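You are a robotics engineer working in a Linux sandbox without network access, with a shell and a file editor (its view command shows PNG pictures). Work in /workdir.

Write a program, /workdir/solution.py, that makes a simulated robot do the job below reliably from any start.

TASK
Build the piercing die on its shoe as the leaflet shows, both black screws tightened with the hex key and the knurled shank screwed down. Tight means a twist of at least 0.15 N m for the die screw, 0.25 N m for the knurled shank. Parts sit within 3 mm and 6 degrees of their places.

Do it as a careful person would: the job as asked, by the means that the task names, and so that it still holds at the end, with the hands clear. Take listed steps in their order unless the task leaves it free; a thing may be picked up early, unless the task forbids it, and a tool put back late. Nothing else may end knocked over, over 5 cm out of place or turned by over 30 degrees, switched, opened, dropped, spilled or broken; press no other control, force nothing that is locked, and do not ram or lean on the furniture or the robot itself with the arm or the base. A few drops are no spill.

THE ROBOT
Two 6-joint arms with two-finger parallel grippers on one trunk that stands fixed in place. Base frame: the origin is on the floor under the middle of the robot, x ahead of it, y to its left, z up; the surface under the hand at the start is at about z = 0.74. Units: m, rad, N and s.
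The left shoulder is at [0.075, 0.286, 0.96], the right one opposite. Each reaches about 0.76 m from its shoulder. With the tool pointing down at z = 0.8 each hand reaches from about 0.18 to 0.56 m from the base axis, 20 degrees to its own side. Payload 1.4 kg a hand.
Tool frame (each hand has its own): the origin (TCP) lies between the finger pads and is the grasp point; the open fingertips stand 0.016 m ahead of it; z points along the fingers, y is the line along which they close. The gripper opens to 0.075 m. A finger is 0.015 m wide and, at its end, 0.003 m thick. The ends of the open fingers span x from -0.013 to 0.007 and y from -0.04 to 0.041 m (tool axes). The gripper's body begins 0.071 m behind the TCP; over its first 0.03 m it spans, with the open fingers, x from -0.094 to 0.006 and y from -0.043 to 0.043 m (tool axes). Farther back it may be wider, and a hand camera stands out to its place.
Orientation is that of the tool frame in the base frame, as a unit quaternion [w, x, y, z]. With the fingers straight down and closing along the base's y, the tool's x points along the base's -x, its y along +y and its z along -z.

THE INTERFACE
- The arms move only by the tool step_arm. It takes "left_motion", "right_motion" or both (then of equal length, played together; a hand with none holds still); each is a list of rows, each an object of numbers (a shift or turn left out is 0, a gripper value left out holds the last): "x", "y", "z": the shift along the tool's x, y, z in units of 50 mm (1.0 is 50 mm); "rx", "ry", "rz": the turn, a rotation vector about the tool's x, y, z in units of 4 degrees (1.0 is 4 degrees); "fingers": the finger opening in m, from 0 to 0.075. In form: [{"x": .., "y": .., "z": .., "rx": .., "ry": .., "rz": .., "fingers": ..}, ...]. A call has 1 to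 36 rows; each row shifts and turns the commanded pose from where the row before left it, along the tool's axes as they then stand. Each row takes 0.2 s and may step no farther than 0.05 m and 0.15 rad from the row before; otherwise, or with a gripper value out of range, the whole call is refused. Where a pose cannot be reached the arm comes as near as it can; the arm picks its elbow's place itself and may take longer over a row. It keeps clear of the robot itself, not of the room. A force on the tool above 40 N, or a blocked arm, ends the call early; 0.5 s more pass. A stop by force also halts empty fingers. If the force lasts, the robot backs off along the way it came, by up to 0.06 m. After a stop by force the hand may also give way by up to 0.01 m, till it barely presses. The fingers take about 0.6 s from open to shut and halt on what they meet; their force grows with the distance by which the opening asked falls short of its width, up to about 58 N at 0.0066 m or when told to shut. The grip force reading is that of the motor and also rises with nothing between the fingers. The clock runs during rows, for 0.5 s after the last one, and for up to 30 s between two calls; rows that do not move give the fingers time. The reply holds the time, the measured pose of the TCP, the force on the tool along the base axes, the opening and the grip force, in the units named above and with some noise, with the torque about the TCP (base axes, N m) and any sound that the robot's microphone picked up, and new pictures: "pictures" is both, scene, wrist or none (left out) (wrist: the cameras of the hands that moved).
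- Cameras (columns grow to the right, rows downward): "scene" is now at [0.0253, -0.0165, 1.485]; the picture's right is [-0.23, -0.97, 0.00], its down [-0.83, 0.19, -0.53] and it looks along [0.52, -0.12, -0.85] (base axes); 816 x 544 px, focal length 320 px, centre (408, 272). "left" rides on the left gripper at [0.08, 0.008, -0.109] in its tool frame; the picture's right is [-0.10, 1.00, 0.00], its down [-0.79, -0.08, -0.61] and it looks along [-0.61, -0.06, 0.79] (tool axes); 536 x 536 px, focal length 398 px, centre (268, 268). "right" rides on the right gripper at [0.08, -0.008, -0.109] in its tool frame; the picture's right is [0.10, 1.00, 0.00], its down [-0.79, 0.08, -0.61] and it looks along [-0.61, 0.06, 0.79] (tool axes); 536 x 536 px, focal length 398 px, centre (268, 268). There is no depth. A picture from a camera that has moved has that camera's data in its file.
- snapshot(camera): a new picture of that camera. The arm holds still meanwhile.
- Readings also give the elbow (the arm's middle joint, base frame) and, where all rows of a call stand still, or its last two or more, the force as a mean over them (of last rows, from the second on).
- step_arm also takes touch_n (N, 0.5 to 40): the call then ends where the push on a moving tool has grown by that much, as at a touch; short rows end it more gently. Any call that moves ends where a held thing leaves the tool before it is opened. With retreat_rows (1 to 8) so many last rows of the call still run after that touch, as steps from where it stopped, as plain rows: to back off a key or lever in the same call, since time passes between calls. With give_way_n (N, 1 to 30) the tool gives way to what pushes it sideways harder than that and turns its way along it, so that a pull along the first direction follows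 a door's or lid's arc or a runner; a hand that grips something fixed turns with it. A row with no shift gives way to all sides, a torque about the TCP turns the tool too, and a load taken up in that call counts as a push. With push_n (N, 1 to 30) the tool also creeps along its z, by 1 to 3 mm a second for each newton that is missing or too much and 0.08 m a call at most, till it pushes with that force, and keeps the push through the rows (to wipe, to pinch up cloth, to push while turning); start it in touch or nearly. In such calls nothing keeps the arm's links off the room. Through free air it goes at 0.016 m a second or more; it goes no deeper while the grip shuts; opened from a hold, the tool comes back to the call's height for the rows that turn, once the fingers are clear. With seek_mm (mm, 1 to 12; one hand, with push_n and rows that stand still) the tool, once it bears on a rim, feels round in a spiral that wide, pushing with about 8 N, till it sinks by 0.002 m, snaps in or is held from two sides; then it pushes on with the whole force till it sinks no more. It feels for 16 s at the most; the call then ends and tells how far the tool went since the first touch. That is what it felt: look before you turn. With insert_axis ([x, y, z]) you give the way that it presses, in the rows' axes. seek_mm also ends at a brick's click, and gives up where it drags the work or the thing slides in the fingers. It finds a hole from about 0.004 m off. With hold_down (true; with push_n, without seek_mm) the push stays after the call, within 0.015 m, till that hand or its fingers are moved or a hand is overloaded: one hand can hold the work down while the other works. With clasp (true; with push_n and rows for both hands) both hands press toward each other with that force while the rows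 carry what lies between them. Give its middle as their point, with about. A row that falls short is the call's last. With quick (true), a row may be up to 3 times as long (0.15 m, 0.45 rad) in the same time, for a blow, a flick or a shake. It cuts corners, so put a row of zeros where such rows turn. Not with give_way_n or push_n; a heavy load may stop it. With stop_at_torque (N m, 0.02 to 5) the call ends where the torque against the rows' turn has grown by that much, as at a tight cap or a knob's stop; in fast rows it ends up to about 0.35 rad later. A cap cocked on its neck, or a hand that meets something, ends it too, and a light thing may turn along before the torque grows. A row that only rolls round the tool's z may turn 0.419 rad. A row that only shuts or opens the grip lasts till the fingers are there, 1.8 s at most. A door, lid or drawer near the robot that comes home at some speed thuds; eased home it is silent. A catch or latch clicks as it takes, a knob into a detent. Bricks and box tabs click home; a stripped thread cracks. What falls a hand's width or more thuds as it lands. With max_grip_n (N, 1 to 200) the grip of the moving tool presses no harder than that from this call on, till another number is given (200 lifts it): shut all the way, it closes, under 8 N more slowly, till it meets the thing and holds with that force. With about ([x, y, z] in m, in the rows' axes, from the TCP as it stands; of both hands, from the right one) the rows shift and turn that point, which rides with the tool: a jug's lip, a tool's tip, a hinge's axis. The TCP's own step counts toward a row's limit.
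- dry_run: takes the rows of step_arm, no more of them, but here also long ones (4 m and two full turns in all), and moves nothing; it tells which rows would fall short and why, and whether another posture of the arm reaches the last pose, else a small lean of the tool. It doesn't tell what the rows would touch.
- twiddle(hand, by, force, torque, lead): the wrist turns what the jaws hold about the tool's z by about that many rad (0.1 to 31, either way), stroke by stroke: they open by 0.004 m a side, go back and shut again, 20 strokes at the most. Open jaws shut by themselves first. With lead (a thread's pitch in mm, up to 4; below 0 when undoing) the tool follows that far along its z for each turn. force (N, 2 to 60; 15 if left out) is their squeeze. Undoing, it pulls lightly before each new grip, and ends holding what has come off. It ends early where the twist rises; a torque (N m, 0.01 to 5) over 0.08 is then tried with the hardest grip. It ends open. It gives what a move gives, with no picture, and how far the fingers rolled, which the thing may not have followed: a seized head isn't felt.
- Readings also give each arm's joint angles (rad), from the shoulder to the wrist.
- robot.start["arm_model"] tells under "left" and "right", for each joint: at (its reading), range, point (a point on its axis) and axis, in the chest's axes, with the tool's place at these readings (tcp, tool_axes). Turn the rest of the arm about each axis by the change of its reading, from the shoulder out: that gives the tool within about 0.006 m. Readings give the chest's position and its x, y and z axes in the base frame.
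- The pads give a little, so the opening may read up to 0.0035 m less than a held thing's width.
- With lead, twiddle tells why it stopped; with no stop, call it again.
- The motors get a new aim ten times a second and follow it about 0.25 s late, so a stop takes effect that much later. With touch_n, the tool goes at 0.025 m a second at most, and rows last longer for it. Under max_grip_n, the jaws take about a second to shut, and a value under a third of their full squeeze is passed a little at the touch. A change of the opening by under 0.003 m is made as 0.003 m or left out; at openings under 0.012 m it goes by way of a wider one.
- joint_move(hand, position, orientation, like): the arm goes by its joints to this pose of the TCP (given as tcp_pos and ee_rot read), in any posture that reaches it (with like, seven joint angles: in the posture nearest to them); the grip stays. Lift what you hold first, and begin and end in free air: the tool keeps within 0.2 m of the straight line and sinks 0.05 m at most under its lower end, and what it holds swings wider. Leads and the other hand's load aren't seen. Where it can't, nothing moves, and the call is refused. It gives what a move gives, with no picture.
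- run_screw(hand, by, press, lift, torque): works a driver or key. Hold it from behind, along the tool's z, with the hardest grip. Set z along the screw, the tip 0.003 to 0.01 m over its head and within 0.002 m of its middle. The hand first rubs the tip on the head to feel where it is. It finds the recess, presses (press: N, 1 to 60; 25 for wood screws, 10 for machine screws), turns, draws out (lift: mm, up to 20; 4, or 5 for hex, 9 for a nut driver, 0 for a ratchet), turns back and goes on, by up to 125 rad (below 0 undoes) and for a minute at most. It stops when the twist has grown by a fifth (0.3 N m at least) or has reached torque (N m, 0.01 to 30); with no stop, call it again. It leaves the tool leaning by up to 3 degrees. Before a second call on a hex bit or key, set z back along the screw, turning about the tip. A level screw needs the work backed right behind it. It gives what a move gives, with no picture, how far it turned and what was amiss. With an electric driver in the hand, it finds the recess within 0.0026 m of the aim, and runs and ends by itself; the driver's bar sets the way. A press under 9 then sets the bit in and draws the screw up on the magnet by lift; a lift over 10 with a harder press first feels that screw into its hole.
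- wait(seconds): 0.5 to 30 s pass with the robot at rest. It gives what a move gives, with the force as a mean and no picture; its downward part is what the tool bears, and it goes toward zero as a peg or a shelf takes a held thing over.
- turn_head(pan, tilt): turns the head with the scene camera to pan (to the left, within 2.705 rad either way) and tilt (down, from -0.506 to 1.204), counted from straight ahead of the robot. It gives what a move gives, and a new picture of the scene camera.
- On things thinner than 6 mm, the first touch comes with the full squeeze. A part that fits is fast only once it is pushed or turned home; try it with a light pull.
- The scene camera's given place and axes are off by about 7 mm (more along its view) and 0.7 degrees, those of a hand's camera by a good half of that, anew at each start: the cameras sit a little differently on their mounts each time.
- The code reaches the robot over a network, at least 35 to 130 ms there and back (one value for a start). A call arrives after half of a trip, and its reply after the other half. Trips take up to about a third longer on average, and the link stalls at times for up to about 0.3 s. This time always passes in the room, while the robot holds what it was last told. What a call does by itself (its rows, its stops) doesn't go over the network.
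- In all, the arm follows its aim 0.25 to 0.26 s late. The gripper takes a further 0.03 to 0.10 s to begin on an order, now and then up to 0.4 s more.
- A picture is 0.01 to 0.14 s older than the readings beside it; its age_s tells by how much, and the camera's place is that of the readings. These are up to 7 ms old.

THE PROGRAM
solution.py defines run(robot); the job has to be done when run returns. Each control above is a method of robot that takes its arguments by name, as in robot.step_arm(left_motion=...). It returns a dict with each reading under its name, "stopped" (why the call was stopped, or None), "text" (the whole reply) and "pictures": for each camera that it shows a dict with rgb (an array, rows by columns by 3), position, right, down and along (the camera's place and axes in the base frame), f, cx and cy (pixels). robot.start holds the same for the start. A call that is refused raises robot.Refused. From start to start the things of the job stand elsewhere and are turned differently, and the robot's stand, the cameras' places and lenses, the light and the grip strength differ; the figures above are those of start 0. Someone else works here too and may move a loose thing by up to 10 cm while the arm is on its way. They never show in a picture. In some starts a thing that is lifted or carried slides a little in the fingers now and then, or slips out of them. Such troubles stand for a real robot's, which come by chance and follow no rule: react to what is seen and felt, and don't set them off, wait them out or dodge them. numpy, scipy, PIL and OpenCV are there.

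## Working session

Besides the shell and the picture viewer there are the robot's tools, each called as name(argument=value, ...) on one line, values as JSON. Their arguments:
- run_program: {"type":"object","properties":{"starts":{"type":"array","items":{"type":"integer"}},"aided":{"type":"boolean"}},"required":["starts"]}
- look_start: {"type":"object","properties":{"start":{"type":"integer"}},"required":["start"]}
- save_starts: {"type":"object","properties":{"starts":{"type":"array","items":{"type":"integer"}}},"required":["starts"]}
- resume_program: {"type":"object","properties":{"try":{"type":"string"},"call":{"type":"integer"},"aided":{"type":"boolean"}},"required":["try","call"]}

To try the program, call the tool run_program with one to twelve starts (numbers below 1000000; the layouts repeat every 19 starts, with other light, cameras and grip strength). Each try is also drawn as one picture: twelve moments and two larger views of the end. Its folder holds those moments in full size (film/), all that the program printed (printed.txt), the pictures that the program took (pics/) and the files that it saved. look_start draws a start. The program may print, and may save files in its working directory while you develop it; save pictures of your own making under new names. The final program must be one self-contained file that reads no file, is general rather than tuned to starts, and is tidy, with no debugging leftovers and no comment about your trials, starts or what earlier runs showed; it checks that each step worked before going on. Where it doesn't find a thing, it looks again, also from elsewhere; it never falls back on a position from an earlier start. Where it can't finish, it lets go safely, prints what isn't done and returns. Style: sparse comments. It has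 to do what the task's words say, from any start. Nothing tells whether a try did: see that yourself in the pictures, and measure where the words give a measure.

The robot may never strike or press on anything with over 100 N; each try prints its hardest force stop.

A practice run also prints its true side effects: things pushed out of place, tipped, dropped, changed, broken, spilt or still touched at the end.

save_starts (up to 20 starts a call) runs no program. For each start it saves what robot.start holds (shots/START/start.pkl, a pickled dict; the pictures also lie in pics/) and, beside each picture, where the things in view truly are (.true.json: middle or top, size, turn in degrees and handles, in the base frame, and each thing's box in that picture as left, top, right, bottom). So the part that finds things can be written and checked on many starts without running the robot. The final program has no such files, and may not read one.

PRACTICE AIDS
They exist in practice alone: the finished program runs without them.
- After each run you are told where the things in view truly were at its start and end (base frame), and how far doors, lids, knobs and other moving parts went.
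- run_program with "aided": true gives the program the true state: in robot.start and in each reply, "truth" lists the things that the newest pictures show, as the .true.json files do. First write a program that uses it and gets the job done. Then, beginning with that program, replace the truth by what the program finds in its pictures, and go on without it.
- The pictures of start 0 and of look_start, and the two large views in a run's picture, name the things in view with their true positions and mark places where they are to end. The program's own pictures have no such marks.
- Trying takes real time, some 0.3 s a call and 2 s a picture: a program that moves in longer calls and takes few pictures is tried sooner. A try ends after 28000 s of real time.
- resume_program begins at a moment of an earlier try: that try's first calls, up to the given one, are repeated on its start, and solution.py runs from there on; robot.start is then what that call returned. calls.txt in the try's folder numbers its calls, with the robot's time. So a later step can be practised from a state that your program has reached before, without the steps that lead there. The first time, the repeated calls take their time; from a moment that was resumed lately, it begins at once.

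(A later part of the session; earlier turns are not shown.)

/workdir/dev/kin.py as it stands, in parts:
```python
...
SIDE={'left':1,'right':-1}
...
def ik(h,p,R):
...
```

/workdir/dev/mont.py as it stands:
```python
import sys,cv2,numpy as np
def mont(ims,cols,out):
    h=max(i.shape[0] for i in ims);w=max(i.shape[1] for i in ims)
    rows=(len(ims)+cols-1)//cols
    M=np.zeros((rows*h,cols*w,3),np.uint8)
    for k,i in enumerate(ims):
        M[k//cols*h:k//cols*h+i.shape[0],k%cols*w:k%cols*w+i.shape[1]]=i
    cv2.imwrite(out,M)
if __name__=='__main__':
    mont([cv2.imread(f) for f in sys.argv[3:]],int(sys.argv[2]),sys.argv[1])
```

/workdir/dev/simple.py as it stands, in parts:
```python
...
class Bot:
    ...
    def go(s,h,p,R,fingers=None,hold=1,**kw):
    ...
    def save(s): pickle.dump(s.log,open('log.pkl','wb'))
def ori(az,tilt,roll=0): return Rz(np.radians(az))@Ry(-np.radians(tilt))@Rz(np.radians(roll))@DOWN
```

View /workdir/v/a.png

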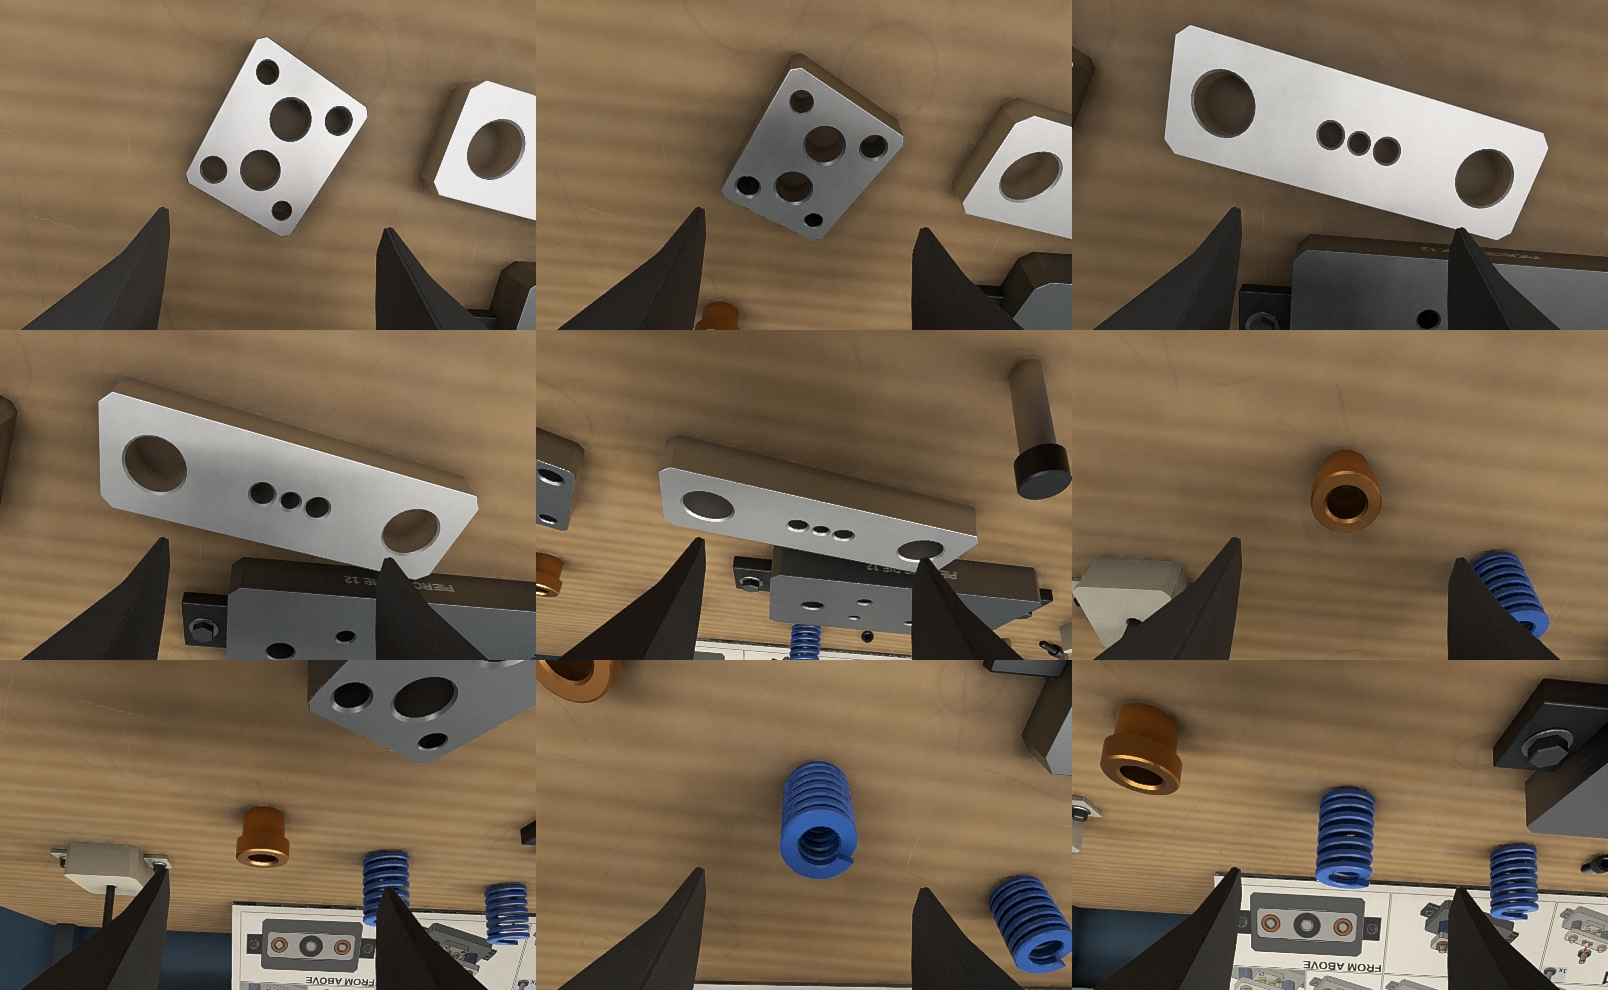

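```bash
cd /workdir; cat > dev/vis0.py <<'E'
import cv2,numpy as np
from kin import *
from scipy.optimize import least_squares
np.set_printoptions(precision=4,suppress=True,linewidth=170)
def T_(R,p):
    T=np.eye(4);T[:3,:3]=R;T[:3,3]=p;return T
def exp6(x): return T_(Rot.from_rotvec(x[3:6]).as_matrix(),x[:3])
def log6(T): return np.r_[T[:3,3],Rot.from_matrix(T[:3,:3]).as_rotvec()]
inv=np.linalg.inv
def camT(p):
    M=np.c_[p['right'],p['down'],p['along']];u,_,v=np.linalg.svd(M);return T_(u@v,p['position'])
def proj(T,X,f=397.9,c=267.5):
    Y=X@T[:3,:3].T+T[:3,3];return Y[...,:2]/Y[...,2:]*f+c
def circle(x,y,z,r,n=28):
    a=np.arange(n)*2*np.pi/n
    return np.c_[x+r*np.cos(a),y+r*np.sin(a),z+0*a],np.c_[np.sin(a),-np.cos(a),0*a]
def outline(a,b,c,z,step=0.004):
    V=np.array([[a,b-c],[a-c,b],[c-a,b],[-a,b-c],[-a,c-b],[c-a,-b],[a-c,-b],[a,c-b]])
    X=[];D=[]
    for i in range(8):
        p,q=V[i],V[(i+1)%8];n=[2,24,2,12][i%4];t=(np.arange(n)+1)/(n+1)
        X.append(np.c_[p+t[:,None]*(q-p),z+0*t]);D.append(np.tile(np.r_[(q-p)/np.linalg.norm(q-p),0],(n,1)))
    return np.vstack(X),np.vstack(D)
def cat(L): return np.vstack([l[0] for l in L]),np.vstack([l[1] for l in L])
def search(img,u,n,L):
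    s=np.arange(-L-1,L+1.01,0.5)
    P=(u[:,None]+s[None,:,None]*n[:,None]).astype(np.float32)
    V=cv2.remap(img,P[...,0],P[...,1],cv2.INTER_LINEAR,borderMode=cv2.BORDER_REPLICATE)
    G=np.linalg.norm(V[:,2:]-V[:,:-2],axis=2);s=s[1:-1]
    k=np.argmax((G*np.exp(-0.5*(s/L)**2))[:,1:-1],1)+1;i=np.arange(len(k))
    a,b,c=G[i,k-1],G[i,k],G[i,k+1]
    d=s[k]+0.5*np.clip(0.5*(a-c)/np.minimum(a-2*b+c,-1e-6),-1,1)
    ins=(u>3).all(1)&(u<532).all(1)
    return u+d[:,None]*n,(b>4)&ins
FM=np.zeros((536,536),np.uint8)
cv2.fillPoly(FM,[np.array([[0,340],[160,200],[176,205],[172,270],[150,420],[280,425],[280,480],[372,485],[370,260],[380,222],[398,222],[536,390],[536,536],[0,536]])],1)
def match(img,T,X,D,L,fm=FM):
    u=proj(T,X);t=proj(T,X+1e-4*D)-u;t/=np.linalg.norm(t,axis=1)[:,None];n=np.c_[-t[:,1],t[:,0]]
    m,g=search(img,u,n,L)
    ui=np.clip(u,0,535).astype(int);g&=fm[ui[:,1],ui[:,0]]==0
    return m,n,g
def fit(img,T,X,D,Ls=(12,8,5,3,2,2),fm=FM):
    for L in Ls:
        m,n,g=match(img,T,X,D,L,fm)
        f=lambda x:((proj(T@exp6(x),X[g])-m[g])*n[g]).sum(1)
        r=least_squares(f,np.zeros(6),loss='cauchy',f_scale=L/5,x_scale=[1,1,1,20,20,20])
        T=T@exp6(r.x)
    return T,np.median(abs(r.fun)),g.mean()
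def prep(rgb): return cv2.GaussianBlur(rgb.astype(np.float32),(0,0),0.7)
def rectify(rgb,T,w,h,z=0,s=8):
    y,x=np.mgrid[0:int(h*s),0:int(w*s)]
    X=np.dstack([(x/s-w/2)/1e3,(h/2-y/s)/1e3,z+0*x])
    u=proj(T,X).astype(np.float32)
    return cv2.remap(rgb[:,:,::-1],u[...,0],u[...,1],cv2.INTER_CUBIC)
def draw(rgb,T,X,s=2):
    im=cv2.resize(rgb[:,:,::-1],None,fx=s,fy=s,interpolation=cv2.INTER_CUBIC)
    for p in proj(T,X): cv2.circle(im,tuple(np.round(((p+.5)*s-.5)*8).astype(int).tolist()),8,(0,255,0),-1,cv2.LINE_AA,3)
    return im
E
cat > dev/g1.py <<'E'
from vis0 import *
import pickle
from mont import mont
L=pickle.load(open('runs/005_start1/log.pkl','rb'))
P=[r['pictures']['right'] for r in L if 'right' in r['pictures']]
def pnp(X,u):
    ok,r,t=cv2.solvePnP(np.array(X,float),np.array(u,float),np.array([[397.9,0,267.5],[0,397.9,267.5],[0,0,1]]),None,flags=cv2.SOLVEPNP_SQPNP)
    return exp6(np.r_[t.ravel(),r.ravel()])
p=P[-7]
T=pnp([[-.078,.023,0],[.078,.023,0],[.078,-.023,0],[-.078,-.023,0]],[[110,28],[475,138],[432,238],[96,148]])
X,D=outline(.08,.025,.004,0)
T,e,g=fit(prep(p['rgb']),T,X,D);print(e,g,log6(camT(p)@T)*[1,1,1,57.3,57.3,57.3])
a=rectify(p['rgb'],T,170,60)
p=P[-9]
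T=pnp([[-.033,.027,0],[.033,.027,0],[.033,-.027,0],[-.033,-.027,0]],[[187,177],[264,38],[367,111],[286,236]])
X,D=outline(.034,.028,.002,0)
T,e,g=fit(prep(p['rgb']),T,X,D);print(e,g,log6(camT(p)@T)*[1,1,1,57.3,57.3,57.3])
b=rectify(p['rgb'],T,170,60)
p=P[1]
T=pnp([[-.055,0,0],[.055,0,0],[.023,-.018,0],[-.023,-.018,0],[-.023,.018,0],[.023,.018,0]],[[155,120],[371,213],[297,217],[215,183],[242,115],[330,157]])
c=rectify(p['rgb'],T,200,110,s=6.8)
mont([a,b],1,'v/a.png');cv2.imwrite('v/a.png',np.vstack([a,b,c]))
E
python3 dev/g1.py
```

```text
0.21669686979583208 0.975 [ 0.3571 -0.1709  0.7604  1.4136 -0.181  80.1166]
0.07180244120817272 1.0 [  0.3522  -0.3315   0.7577  -2.0037   0.3975 153.2431]
```

View /workdir/v/a.png

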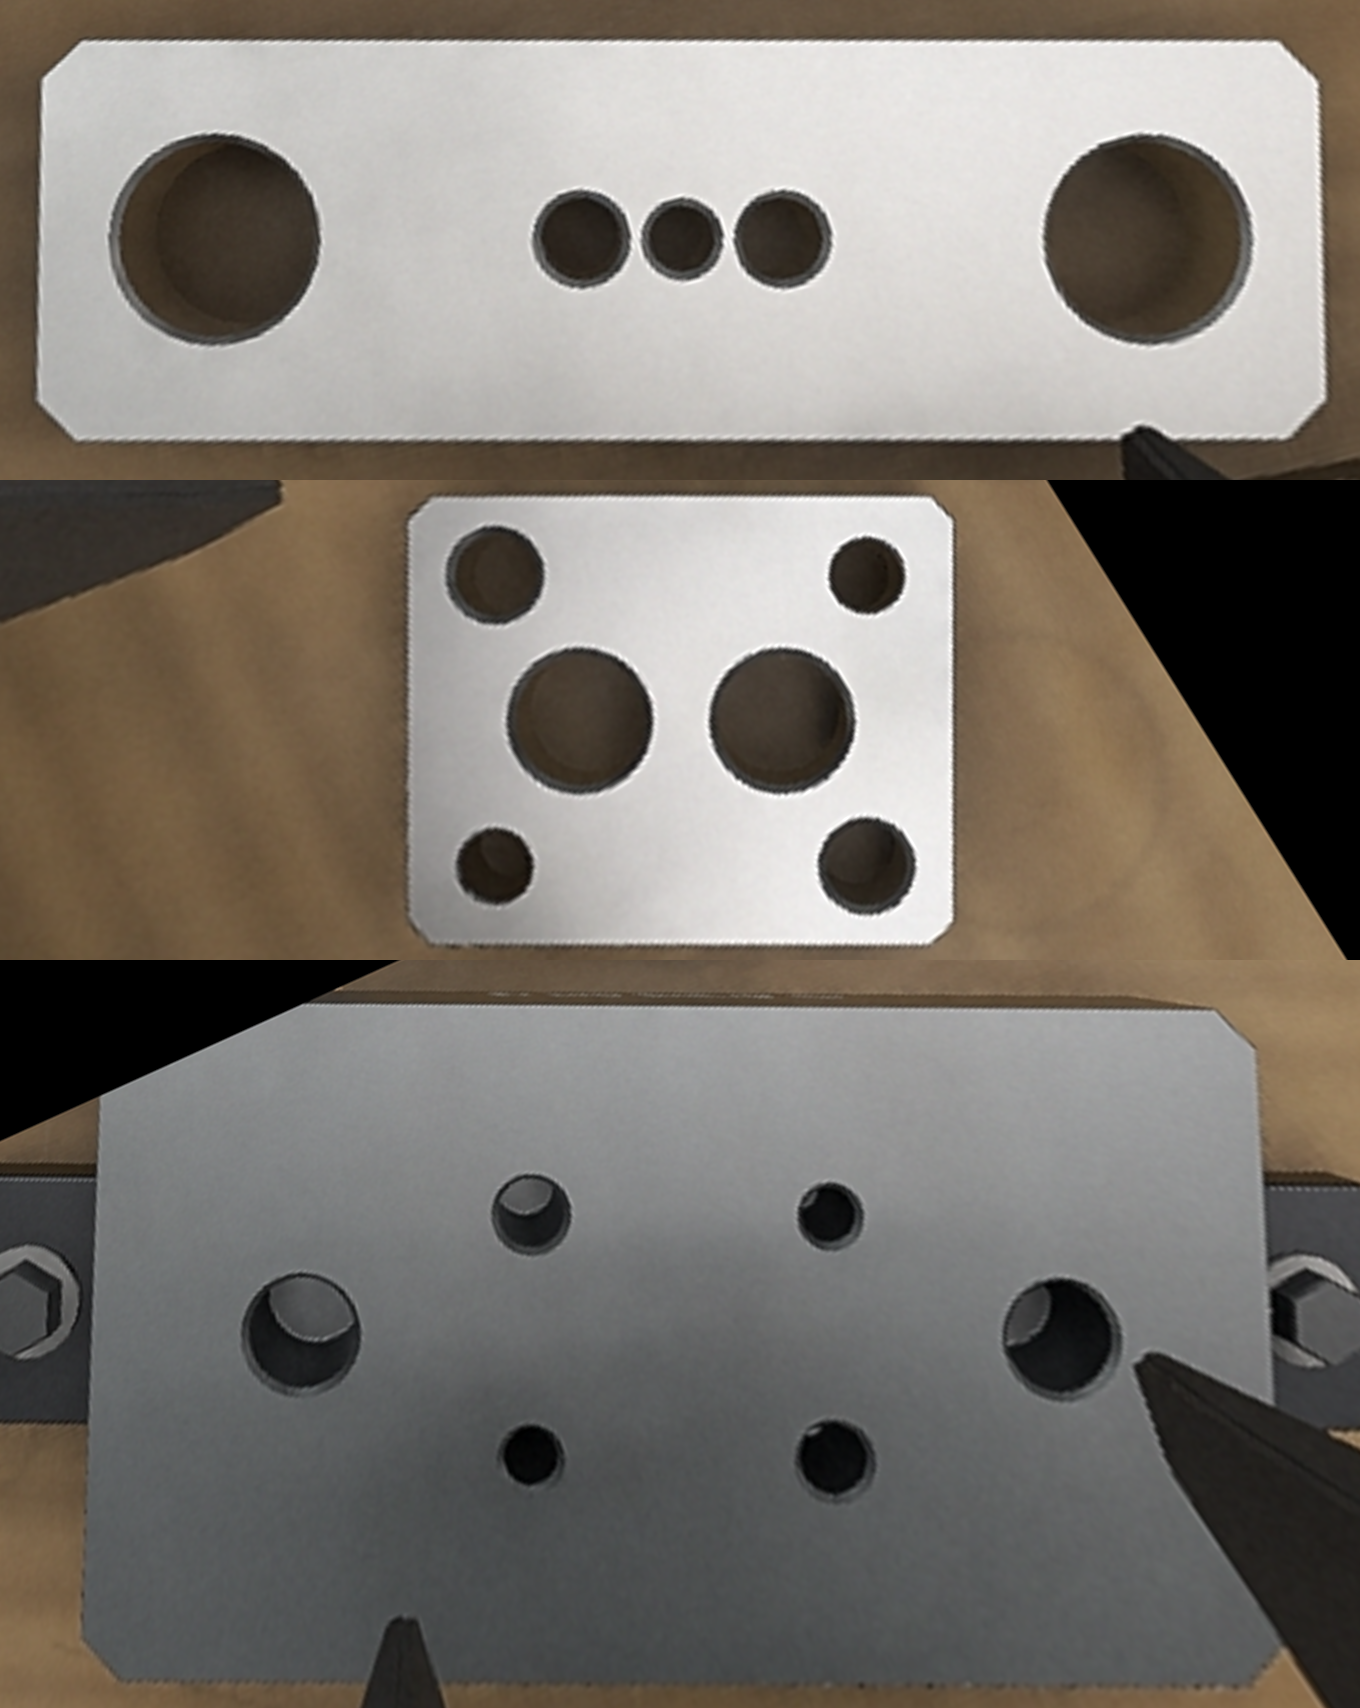

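```bash
cd /workdir; cat > dev/g2.py <<'E'
from vis0 import *
import pickle
from mont import mont
L=pickle.load(open('runs/005_start1/log.pkl','rb'))
L=[r for r in L if 'right' in r['pictures']][:14]
P=[r['pictures']['right'] for r in L]
def pnp(X,u):
    ok,r,t=cv2.solvePnP(np.array(X,float),np.array(u,float),np.array([[397.9,0,267.5],[0,397.9,267.5],[0,0,1]]),None,flags=cv2.SOLVEPNP_SQPNP)
    return exp6(np.r_[t.ravel(),r.ravel()])
def model(g):
    return cat([outline(g[0],g[1],g[2],0),circle(.058,0,0,g[3]),circle(-.058,0,0,g[3]),circle(-g[4],g[5],0,g[6]),circle(g[4],-g[5],0,g[6]),circle(g[4],g[5],0,g[7]),circle(-g[4],-g[5],0,g[7])])
g=np.array([.09,.05,.006,.009,.023,.018,.006,.005])
T=pnp([[-.058,0,0],[.058,0,0],[.023,-.018,0],[-.023,-.018,0],[-.023,.018,0],[.023,.018,0]],[[155,120],[371,213],[297,217],[215,183],[242,115],[330,157]])
X,D=model(g)
T,e,_=fit(prep(P[1]['rgb']),T,X,D)
S=camT(P[1])@T;print(log6(S))
I=[prep(p['rgb']) for p in P]
Ts=[]
for p,im in zip(P,I):
    T,e,gg=fit(im,inv(camT(p))@S,X,D,Ls=(20,14,8,5,3,2));Ts.append(T)
    S2=camT(p)@T
    print(round(e,2),gg,S2[:3,3],np.degrees(Rot.from_matrix(Rz(-np.pi/2)@S2[:3,:3]).as_rotvec()))
mont([draw(p['rgb'],T,X,1)[:340] for p,T in zip(P,Ts)],4,'v/a.png')
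def pr(T,X,k):
    Y=X@T[:3,:3].T+T[:3,3];u=Y[:,:2]/Y[:,2:];u=u*(1+k[3]*(u**2).sum(1)[:,None]);return u*k[0]+k[1:3]
k=np.array([397.9,267.5,267.5,0])
for it in range(3):
    X,D=model(g)
    M=[match(im,T,X,D,2) for im,T in zip(I,Ts)]
    def f(x):
        X,D=model(x[:8]);o=[]
        for i,(m,n,gg) in enumerate(M):
            w=np.ones(len(X));w[80:]=0.3
            o.append((((pr(Ts[i]@exp6(x[12+6*i:18+6*i]),X,x[8:12])-m)*n).sum(1)*w)[gg])
        return np.concatenate(o)
    r=least_squares(f,np.r_[g,k,np.zeros(6*len(P))],loss='cauchy',f_scale=.3,x_scale='jac')
    g=r.x[:8];print(g*1e3,r.x[8:12],np.median(abs(r.fun)))
for i,p in enumerate(P):
    S2=camT(p)@Ts[i]@exp6(r.x[12+6*i:18+6*i])
    print(S2[:3,3],np.degrees(Rot.from_matrix(Rz(-np.pi/2)@S2[:3,:3]).as_rotvec()),np.delete(L[i]['right_joint angles'],2))
E
python3 dev/g2.py
```

```text
[ 0.4553 -0.1052  0.7708 -0.0218 -0.0376  1.5754]
0.17 0.9798387096774194 [ 0.4562 -0.1042  0.7714] [-2.122  -0.6063  0.4349]
0.25 0.9274193548387096 [ 0.4553 -0.1052  0.7709] [-2.1679 -0.5817  0.2782]
0.27 0.9314516129032258 [ 0.4544 -0.1029  0.7738] [-2.3359 -0.6043  0.3541]
0.4 1.0 [ 0.4542 -0.103   0.7777] [-2.3204 -0.589   0.0076]
0.43 1.0 [ 0.4506 -0.1038  0.7791] [-2.352  -0.729  -0.1772]
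0.33 0.9758064516129032 [ 0.4546 -0.1059  0.7771] [-2.0571 -0.8019  0.1405]
0.22 0.9153225806451613 [ 0.4564 -0.1077  0.7713] [-1.263  -1.1203  0.3418]
0.22 0.9032258064516129 [ 0.4586 -0.1067  0.7734] [-2.7028 -0.953   0.5579]
0.24 0.9112903225806451 [ 0.458  -0.1067  0.777 ] [-2.1862 -1.2161  0.2812]
0.2 1.0 [ 0.4579 -0.1036  0.7724] [-2.1815 -0.7628  0.3015]
0.27 0.967741935483871 [ 0.4584 -0.1022  0.7711] [-2.375  -0.6054  0.2807]
0.31 0.9032258064516129 [ 0.4621 -0.1008  0.7731] [-2.3821 -0.4332  0.3287]
0.26 0.9354838709677419 [ 0.4607 -0.0994  0.7794] [-2.3523 -0.5253  0.3008]
0.37 0.9838709677419355 [ 0.4572 -0.1003  0.7765] [-2.3325 -0.4623  0.3525]
[89.9902 49.7218  6.0605  8.9412 22.9847 17.9455  5.8681  4.8548] [396.2228 267.4416 268.6404  -0.0063] 0.12299812829146681
[90.0109 49.7149  6.0892  8.9397 22.987  17.9364  5.8489  4.8311] [396.0698 267.5843 268.4431  -0.0075] 0.1301999267537421
[90.0087 49.7149  6.0882  8.9391 22.9867 17.9353  5.8441  4.8283] [395.9969 267.5421 268.3275  -0.0072] 0.12852200615025577
[ 0.4548 -0.1047  0.7725] [-2.5298 -0.4184  0.4215] [0.449 0.819 1.031 1.288 1.567 0.106]
[ 0.4542 -0.1056  0.7718] [-2.5424 -0.5359  0.3029] [0.445 0.944 0.986 1.211 1.567 0.105]
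[ 0.4532 -0.1034  0.7743] [-2.5492 -0.5072  0.3722] [0.457 0.59  1.613 0.684 1.595 0.108]
[ 0.4527 -0.1036  0.7778] [-2.3979 -0.5225  0.0016] [0.496 0.159 2.164 0.309 1.639 0.122]
[ 0.4495 -0.1043  0.7786] [-2.3244 -0.6895 -0.151 ] [ 0.529  0.014  2.585 -0.225  1.693  0.129]
[ 0.4537 -0.1073  0.7775] [-2.3408 -0.6097  0.0685] [ 0.565  0.152  2.194  0.279  1.672 -0.593]
[ 0.4559 -0.1088  0.7723] [-1.6847 -0.7299  0.2479] [ 0.511  0.845  1.098  1.194  1.576 -0.618]
[ 0.4591 -0.1077  0.7743] [-2.6133 -0.6057  0.5412] [ 0.55   0.724  1.316  1.105  1.573 -1.363]
[ 0.4581 -0.108   0.7779] [-2.2031 -0.9434  0.184 ] [ 0.602  0.354  1.988  0.466  1.656 -1.337]
[ 0.4564 -0.1042  0.7735] [-2.6727 -0.571   0.3127] [0.45  0.766 1.018 1.358 1.574 0.094]
[ 0.4572 -0.1018  0.7722] [-2.7103 -0.6469  0.2809] [0.384 0.815 1.152 1.176 1.574 0.813]
[ 0.4615 -0.0997  0.7738] [-2.7442 -0.345   0.3597] [0.356 0.693 1.374 1.082 1.571 1.576]
[ 0.4597 -0.0982  0.7802] [-2.8234 -0.6597  0.3604] [0.393 0.234 2.032 0.532 1.587 1.611]
[ 0.4556 -0.0999  0.777 ] [-2.5567 -0.4783  0.3944] [0.414 0.293 1.918 0.579 1.593 0.853]
```

View /workdir/v/a.png

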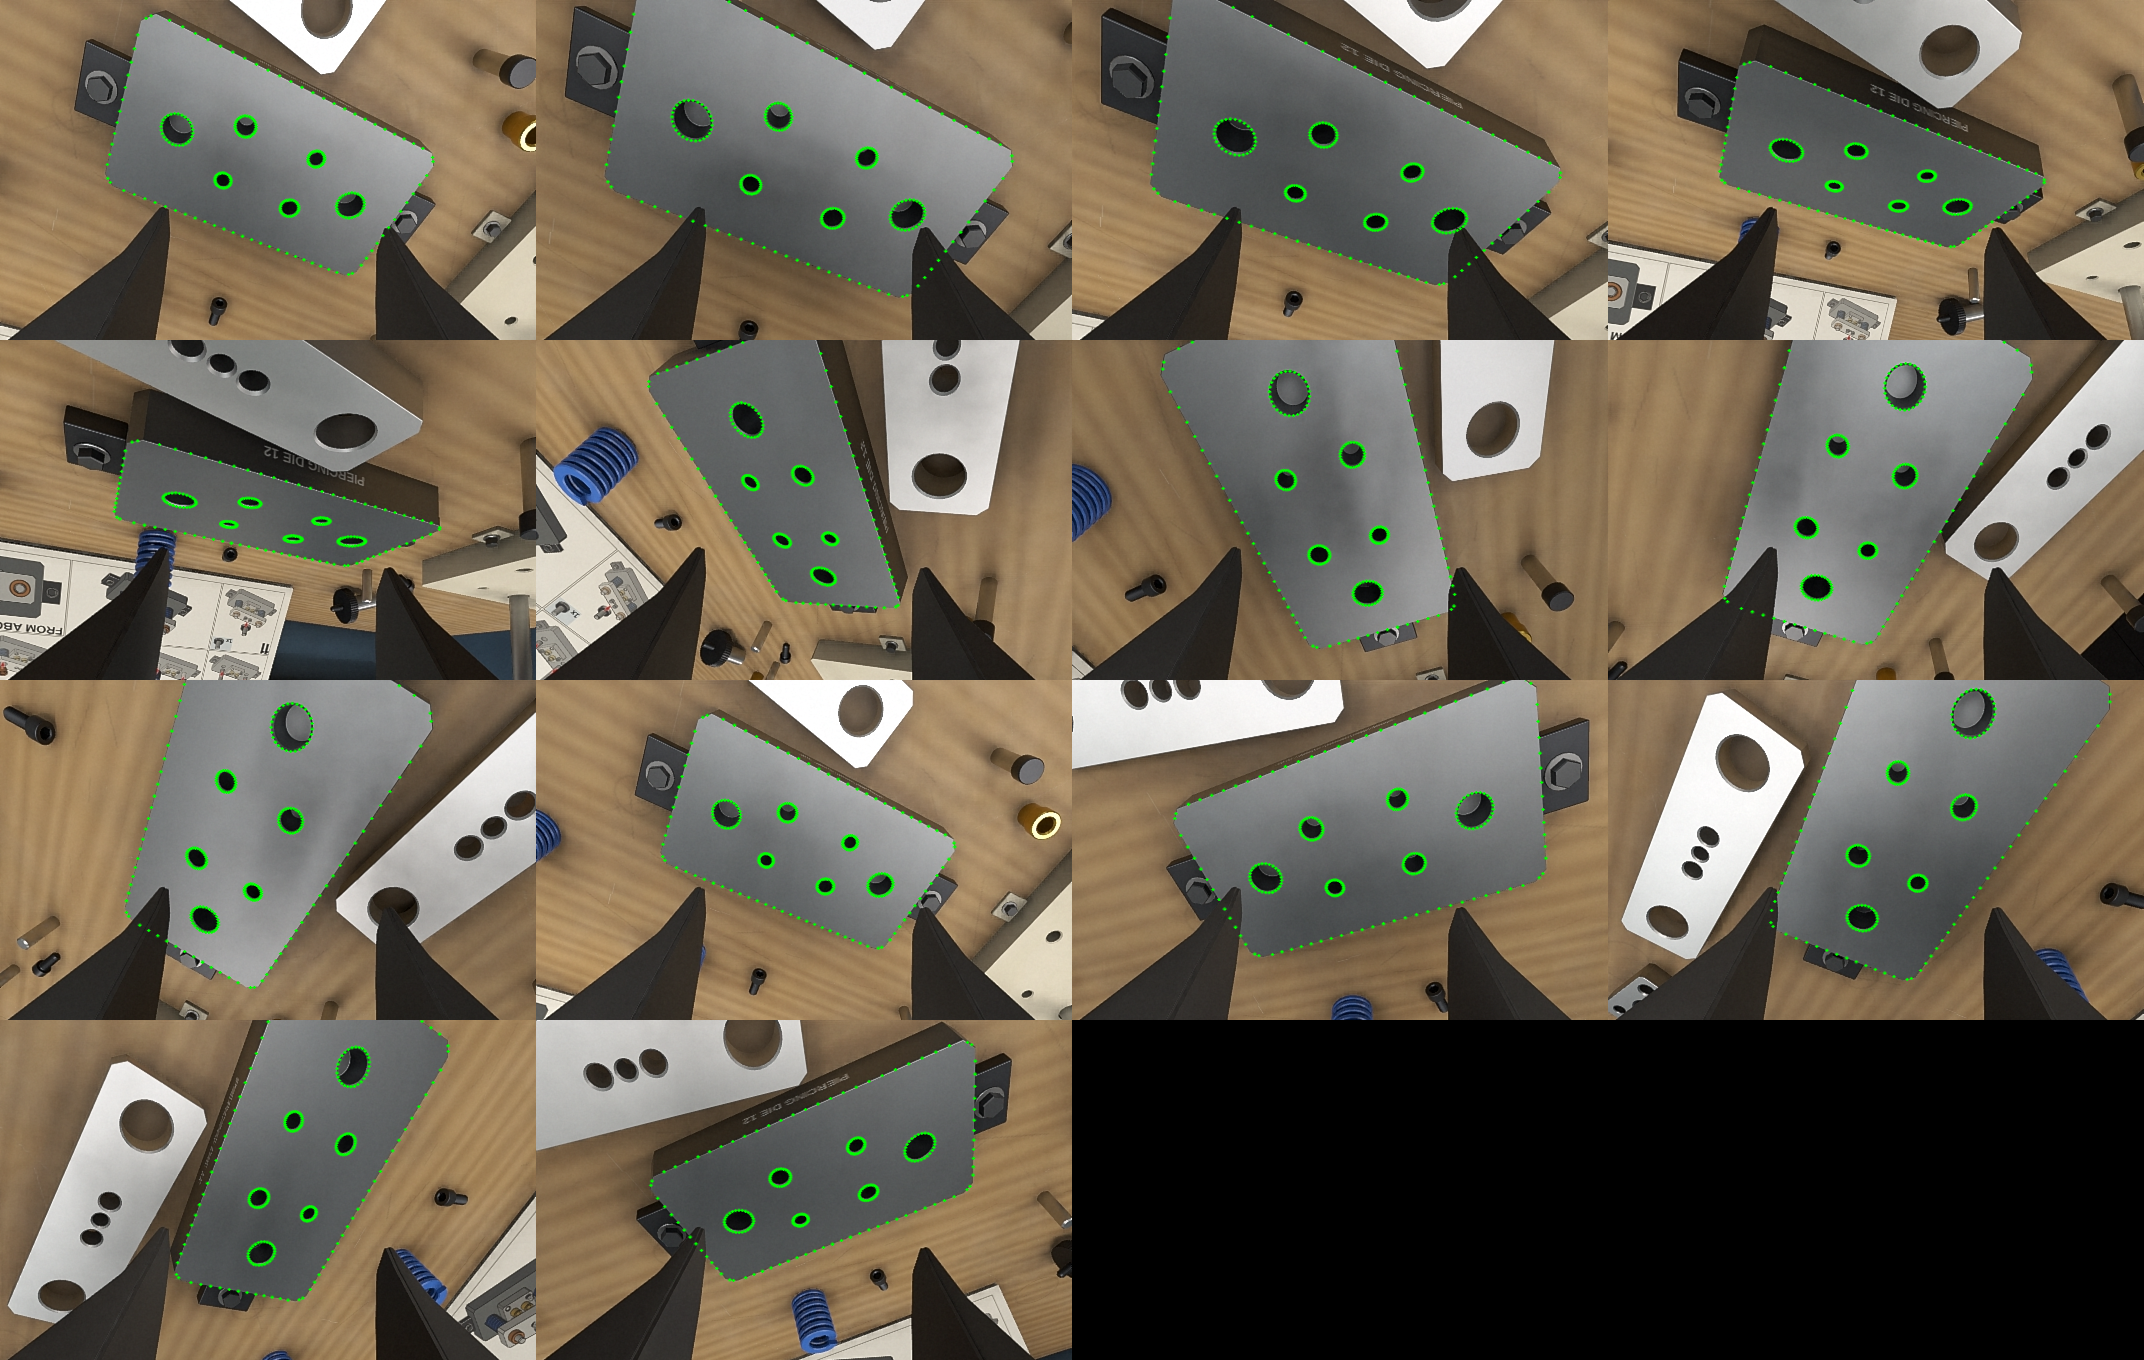

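```bash
cd /workdir
cat > solution.py <<'E'
import sys; sys.path.insert(0,'/workdir/dev')
from simple import *
def run(robot):
    b=Bot(robot)
    rng=np.random.default_rng(0)
    S=np.array([0.457,-0.105,0.77]);K=np.array([0.44,0.15,0.765])
    def pose(h,c):
        for _ in range(999):
            base=np.array([0.06,0.3*SIDE[h]]);az=np.degrees(np.arctan2(*(c[:2]-base)[::-1]))
            R=ori(az+rng.uniform(-90,90),rng.uniform(-35,40),rng.uniform(-25,25))
            ray=R@np.array([-0.37,0,0.93]);cam=c-ray*rng.uniform(.2,.33)
            p=cam-R@[0.08,0,-0.109]
            if p[2]>0.885 and cam[2]>0.9 and ray[2]<-0.55 and ok(h,p,R,0.1) and ik(h,p,R)[2]<2.7:
                p0,R0=b.cmd[h];rv=Rot.from_matrix(R0.T@R).as_rotvec()
                if all(ok(h,p0+t*(p-p0),R0@Rot.from_rotvec(rv*t).as_matrix()) for t in np.linspace(0,1,12)): return p,R
    for h in('right','left'):
        o='left' if h=='right' else 'right'
        b.go(o,[0.25,0.45*SIDE[o],0.96],ori(30*SIDE[o],10))
        b.go(h,[0.35,0.2*SIDE[h],0.93],ori(0,10))
        for c in (S,K):
            for i in range(14):
                p,R=pose(h,c)
                b.go(h,p,R,pictures='wrist')['tgt']='S' if c is S else 'K'
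            for d in ([0,.02,0],[0,-.02,0],[0,0,.02],[0,0,-.02]):
                b.go(h,p+d,R)
                b.go(h,p,R,pictures='wrist')['tgt']='S' if c is S else 'K'
        b.go(h,[0.35,0.2*SIDE[h],0.93],ori(0,10))
    b.save()
E
```

```text
(no output)
```

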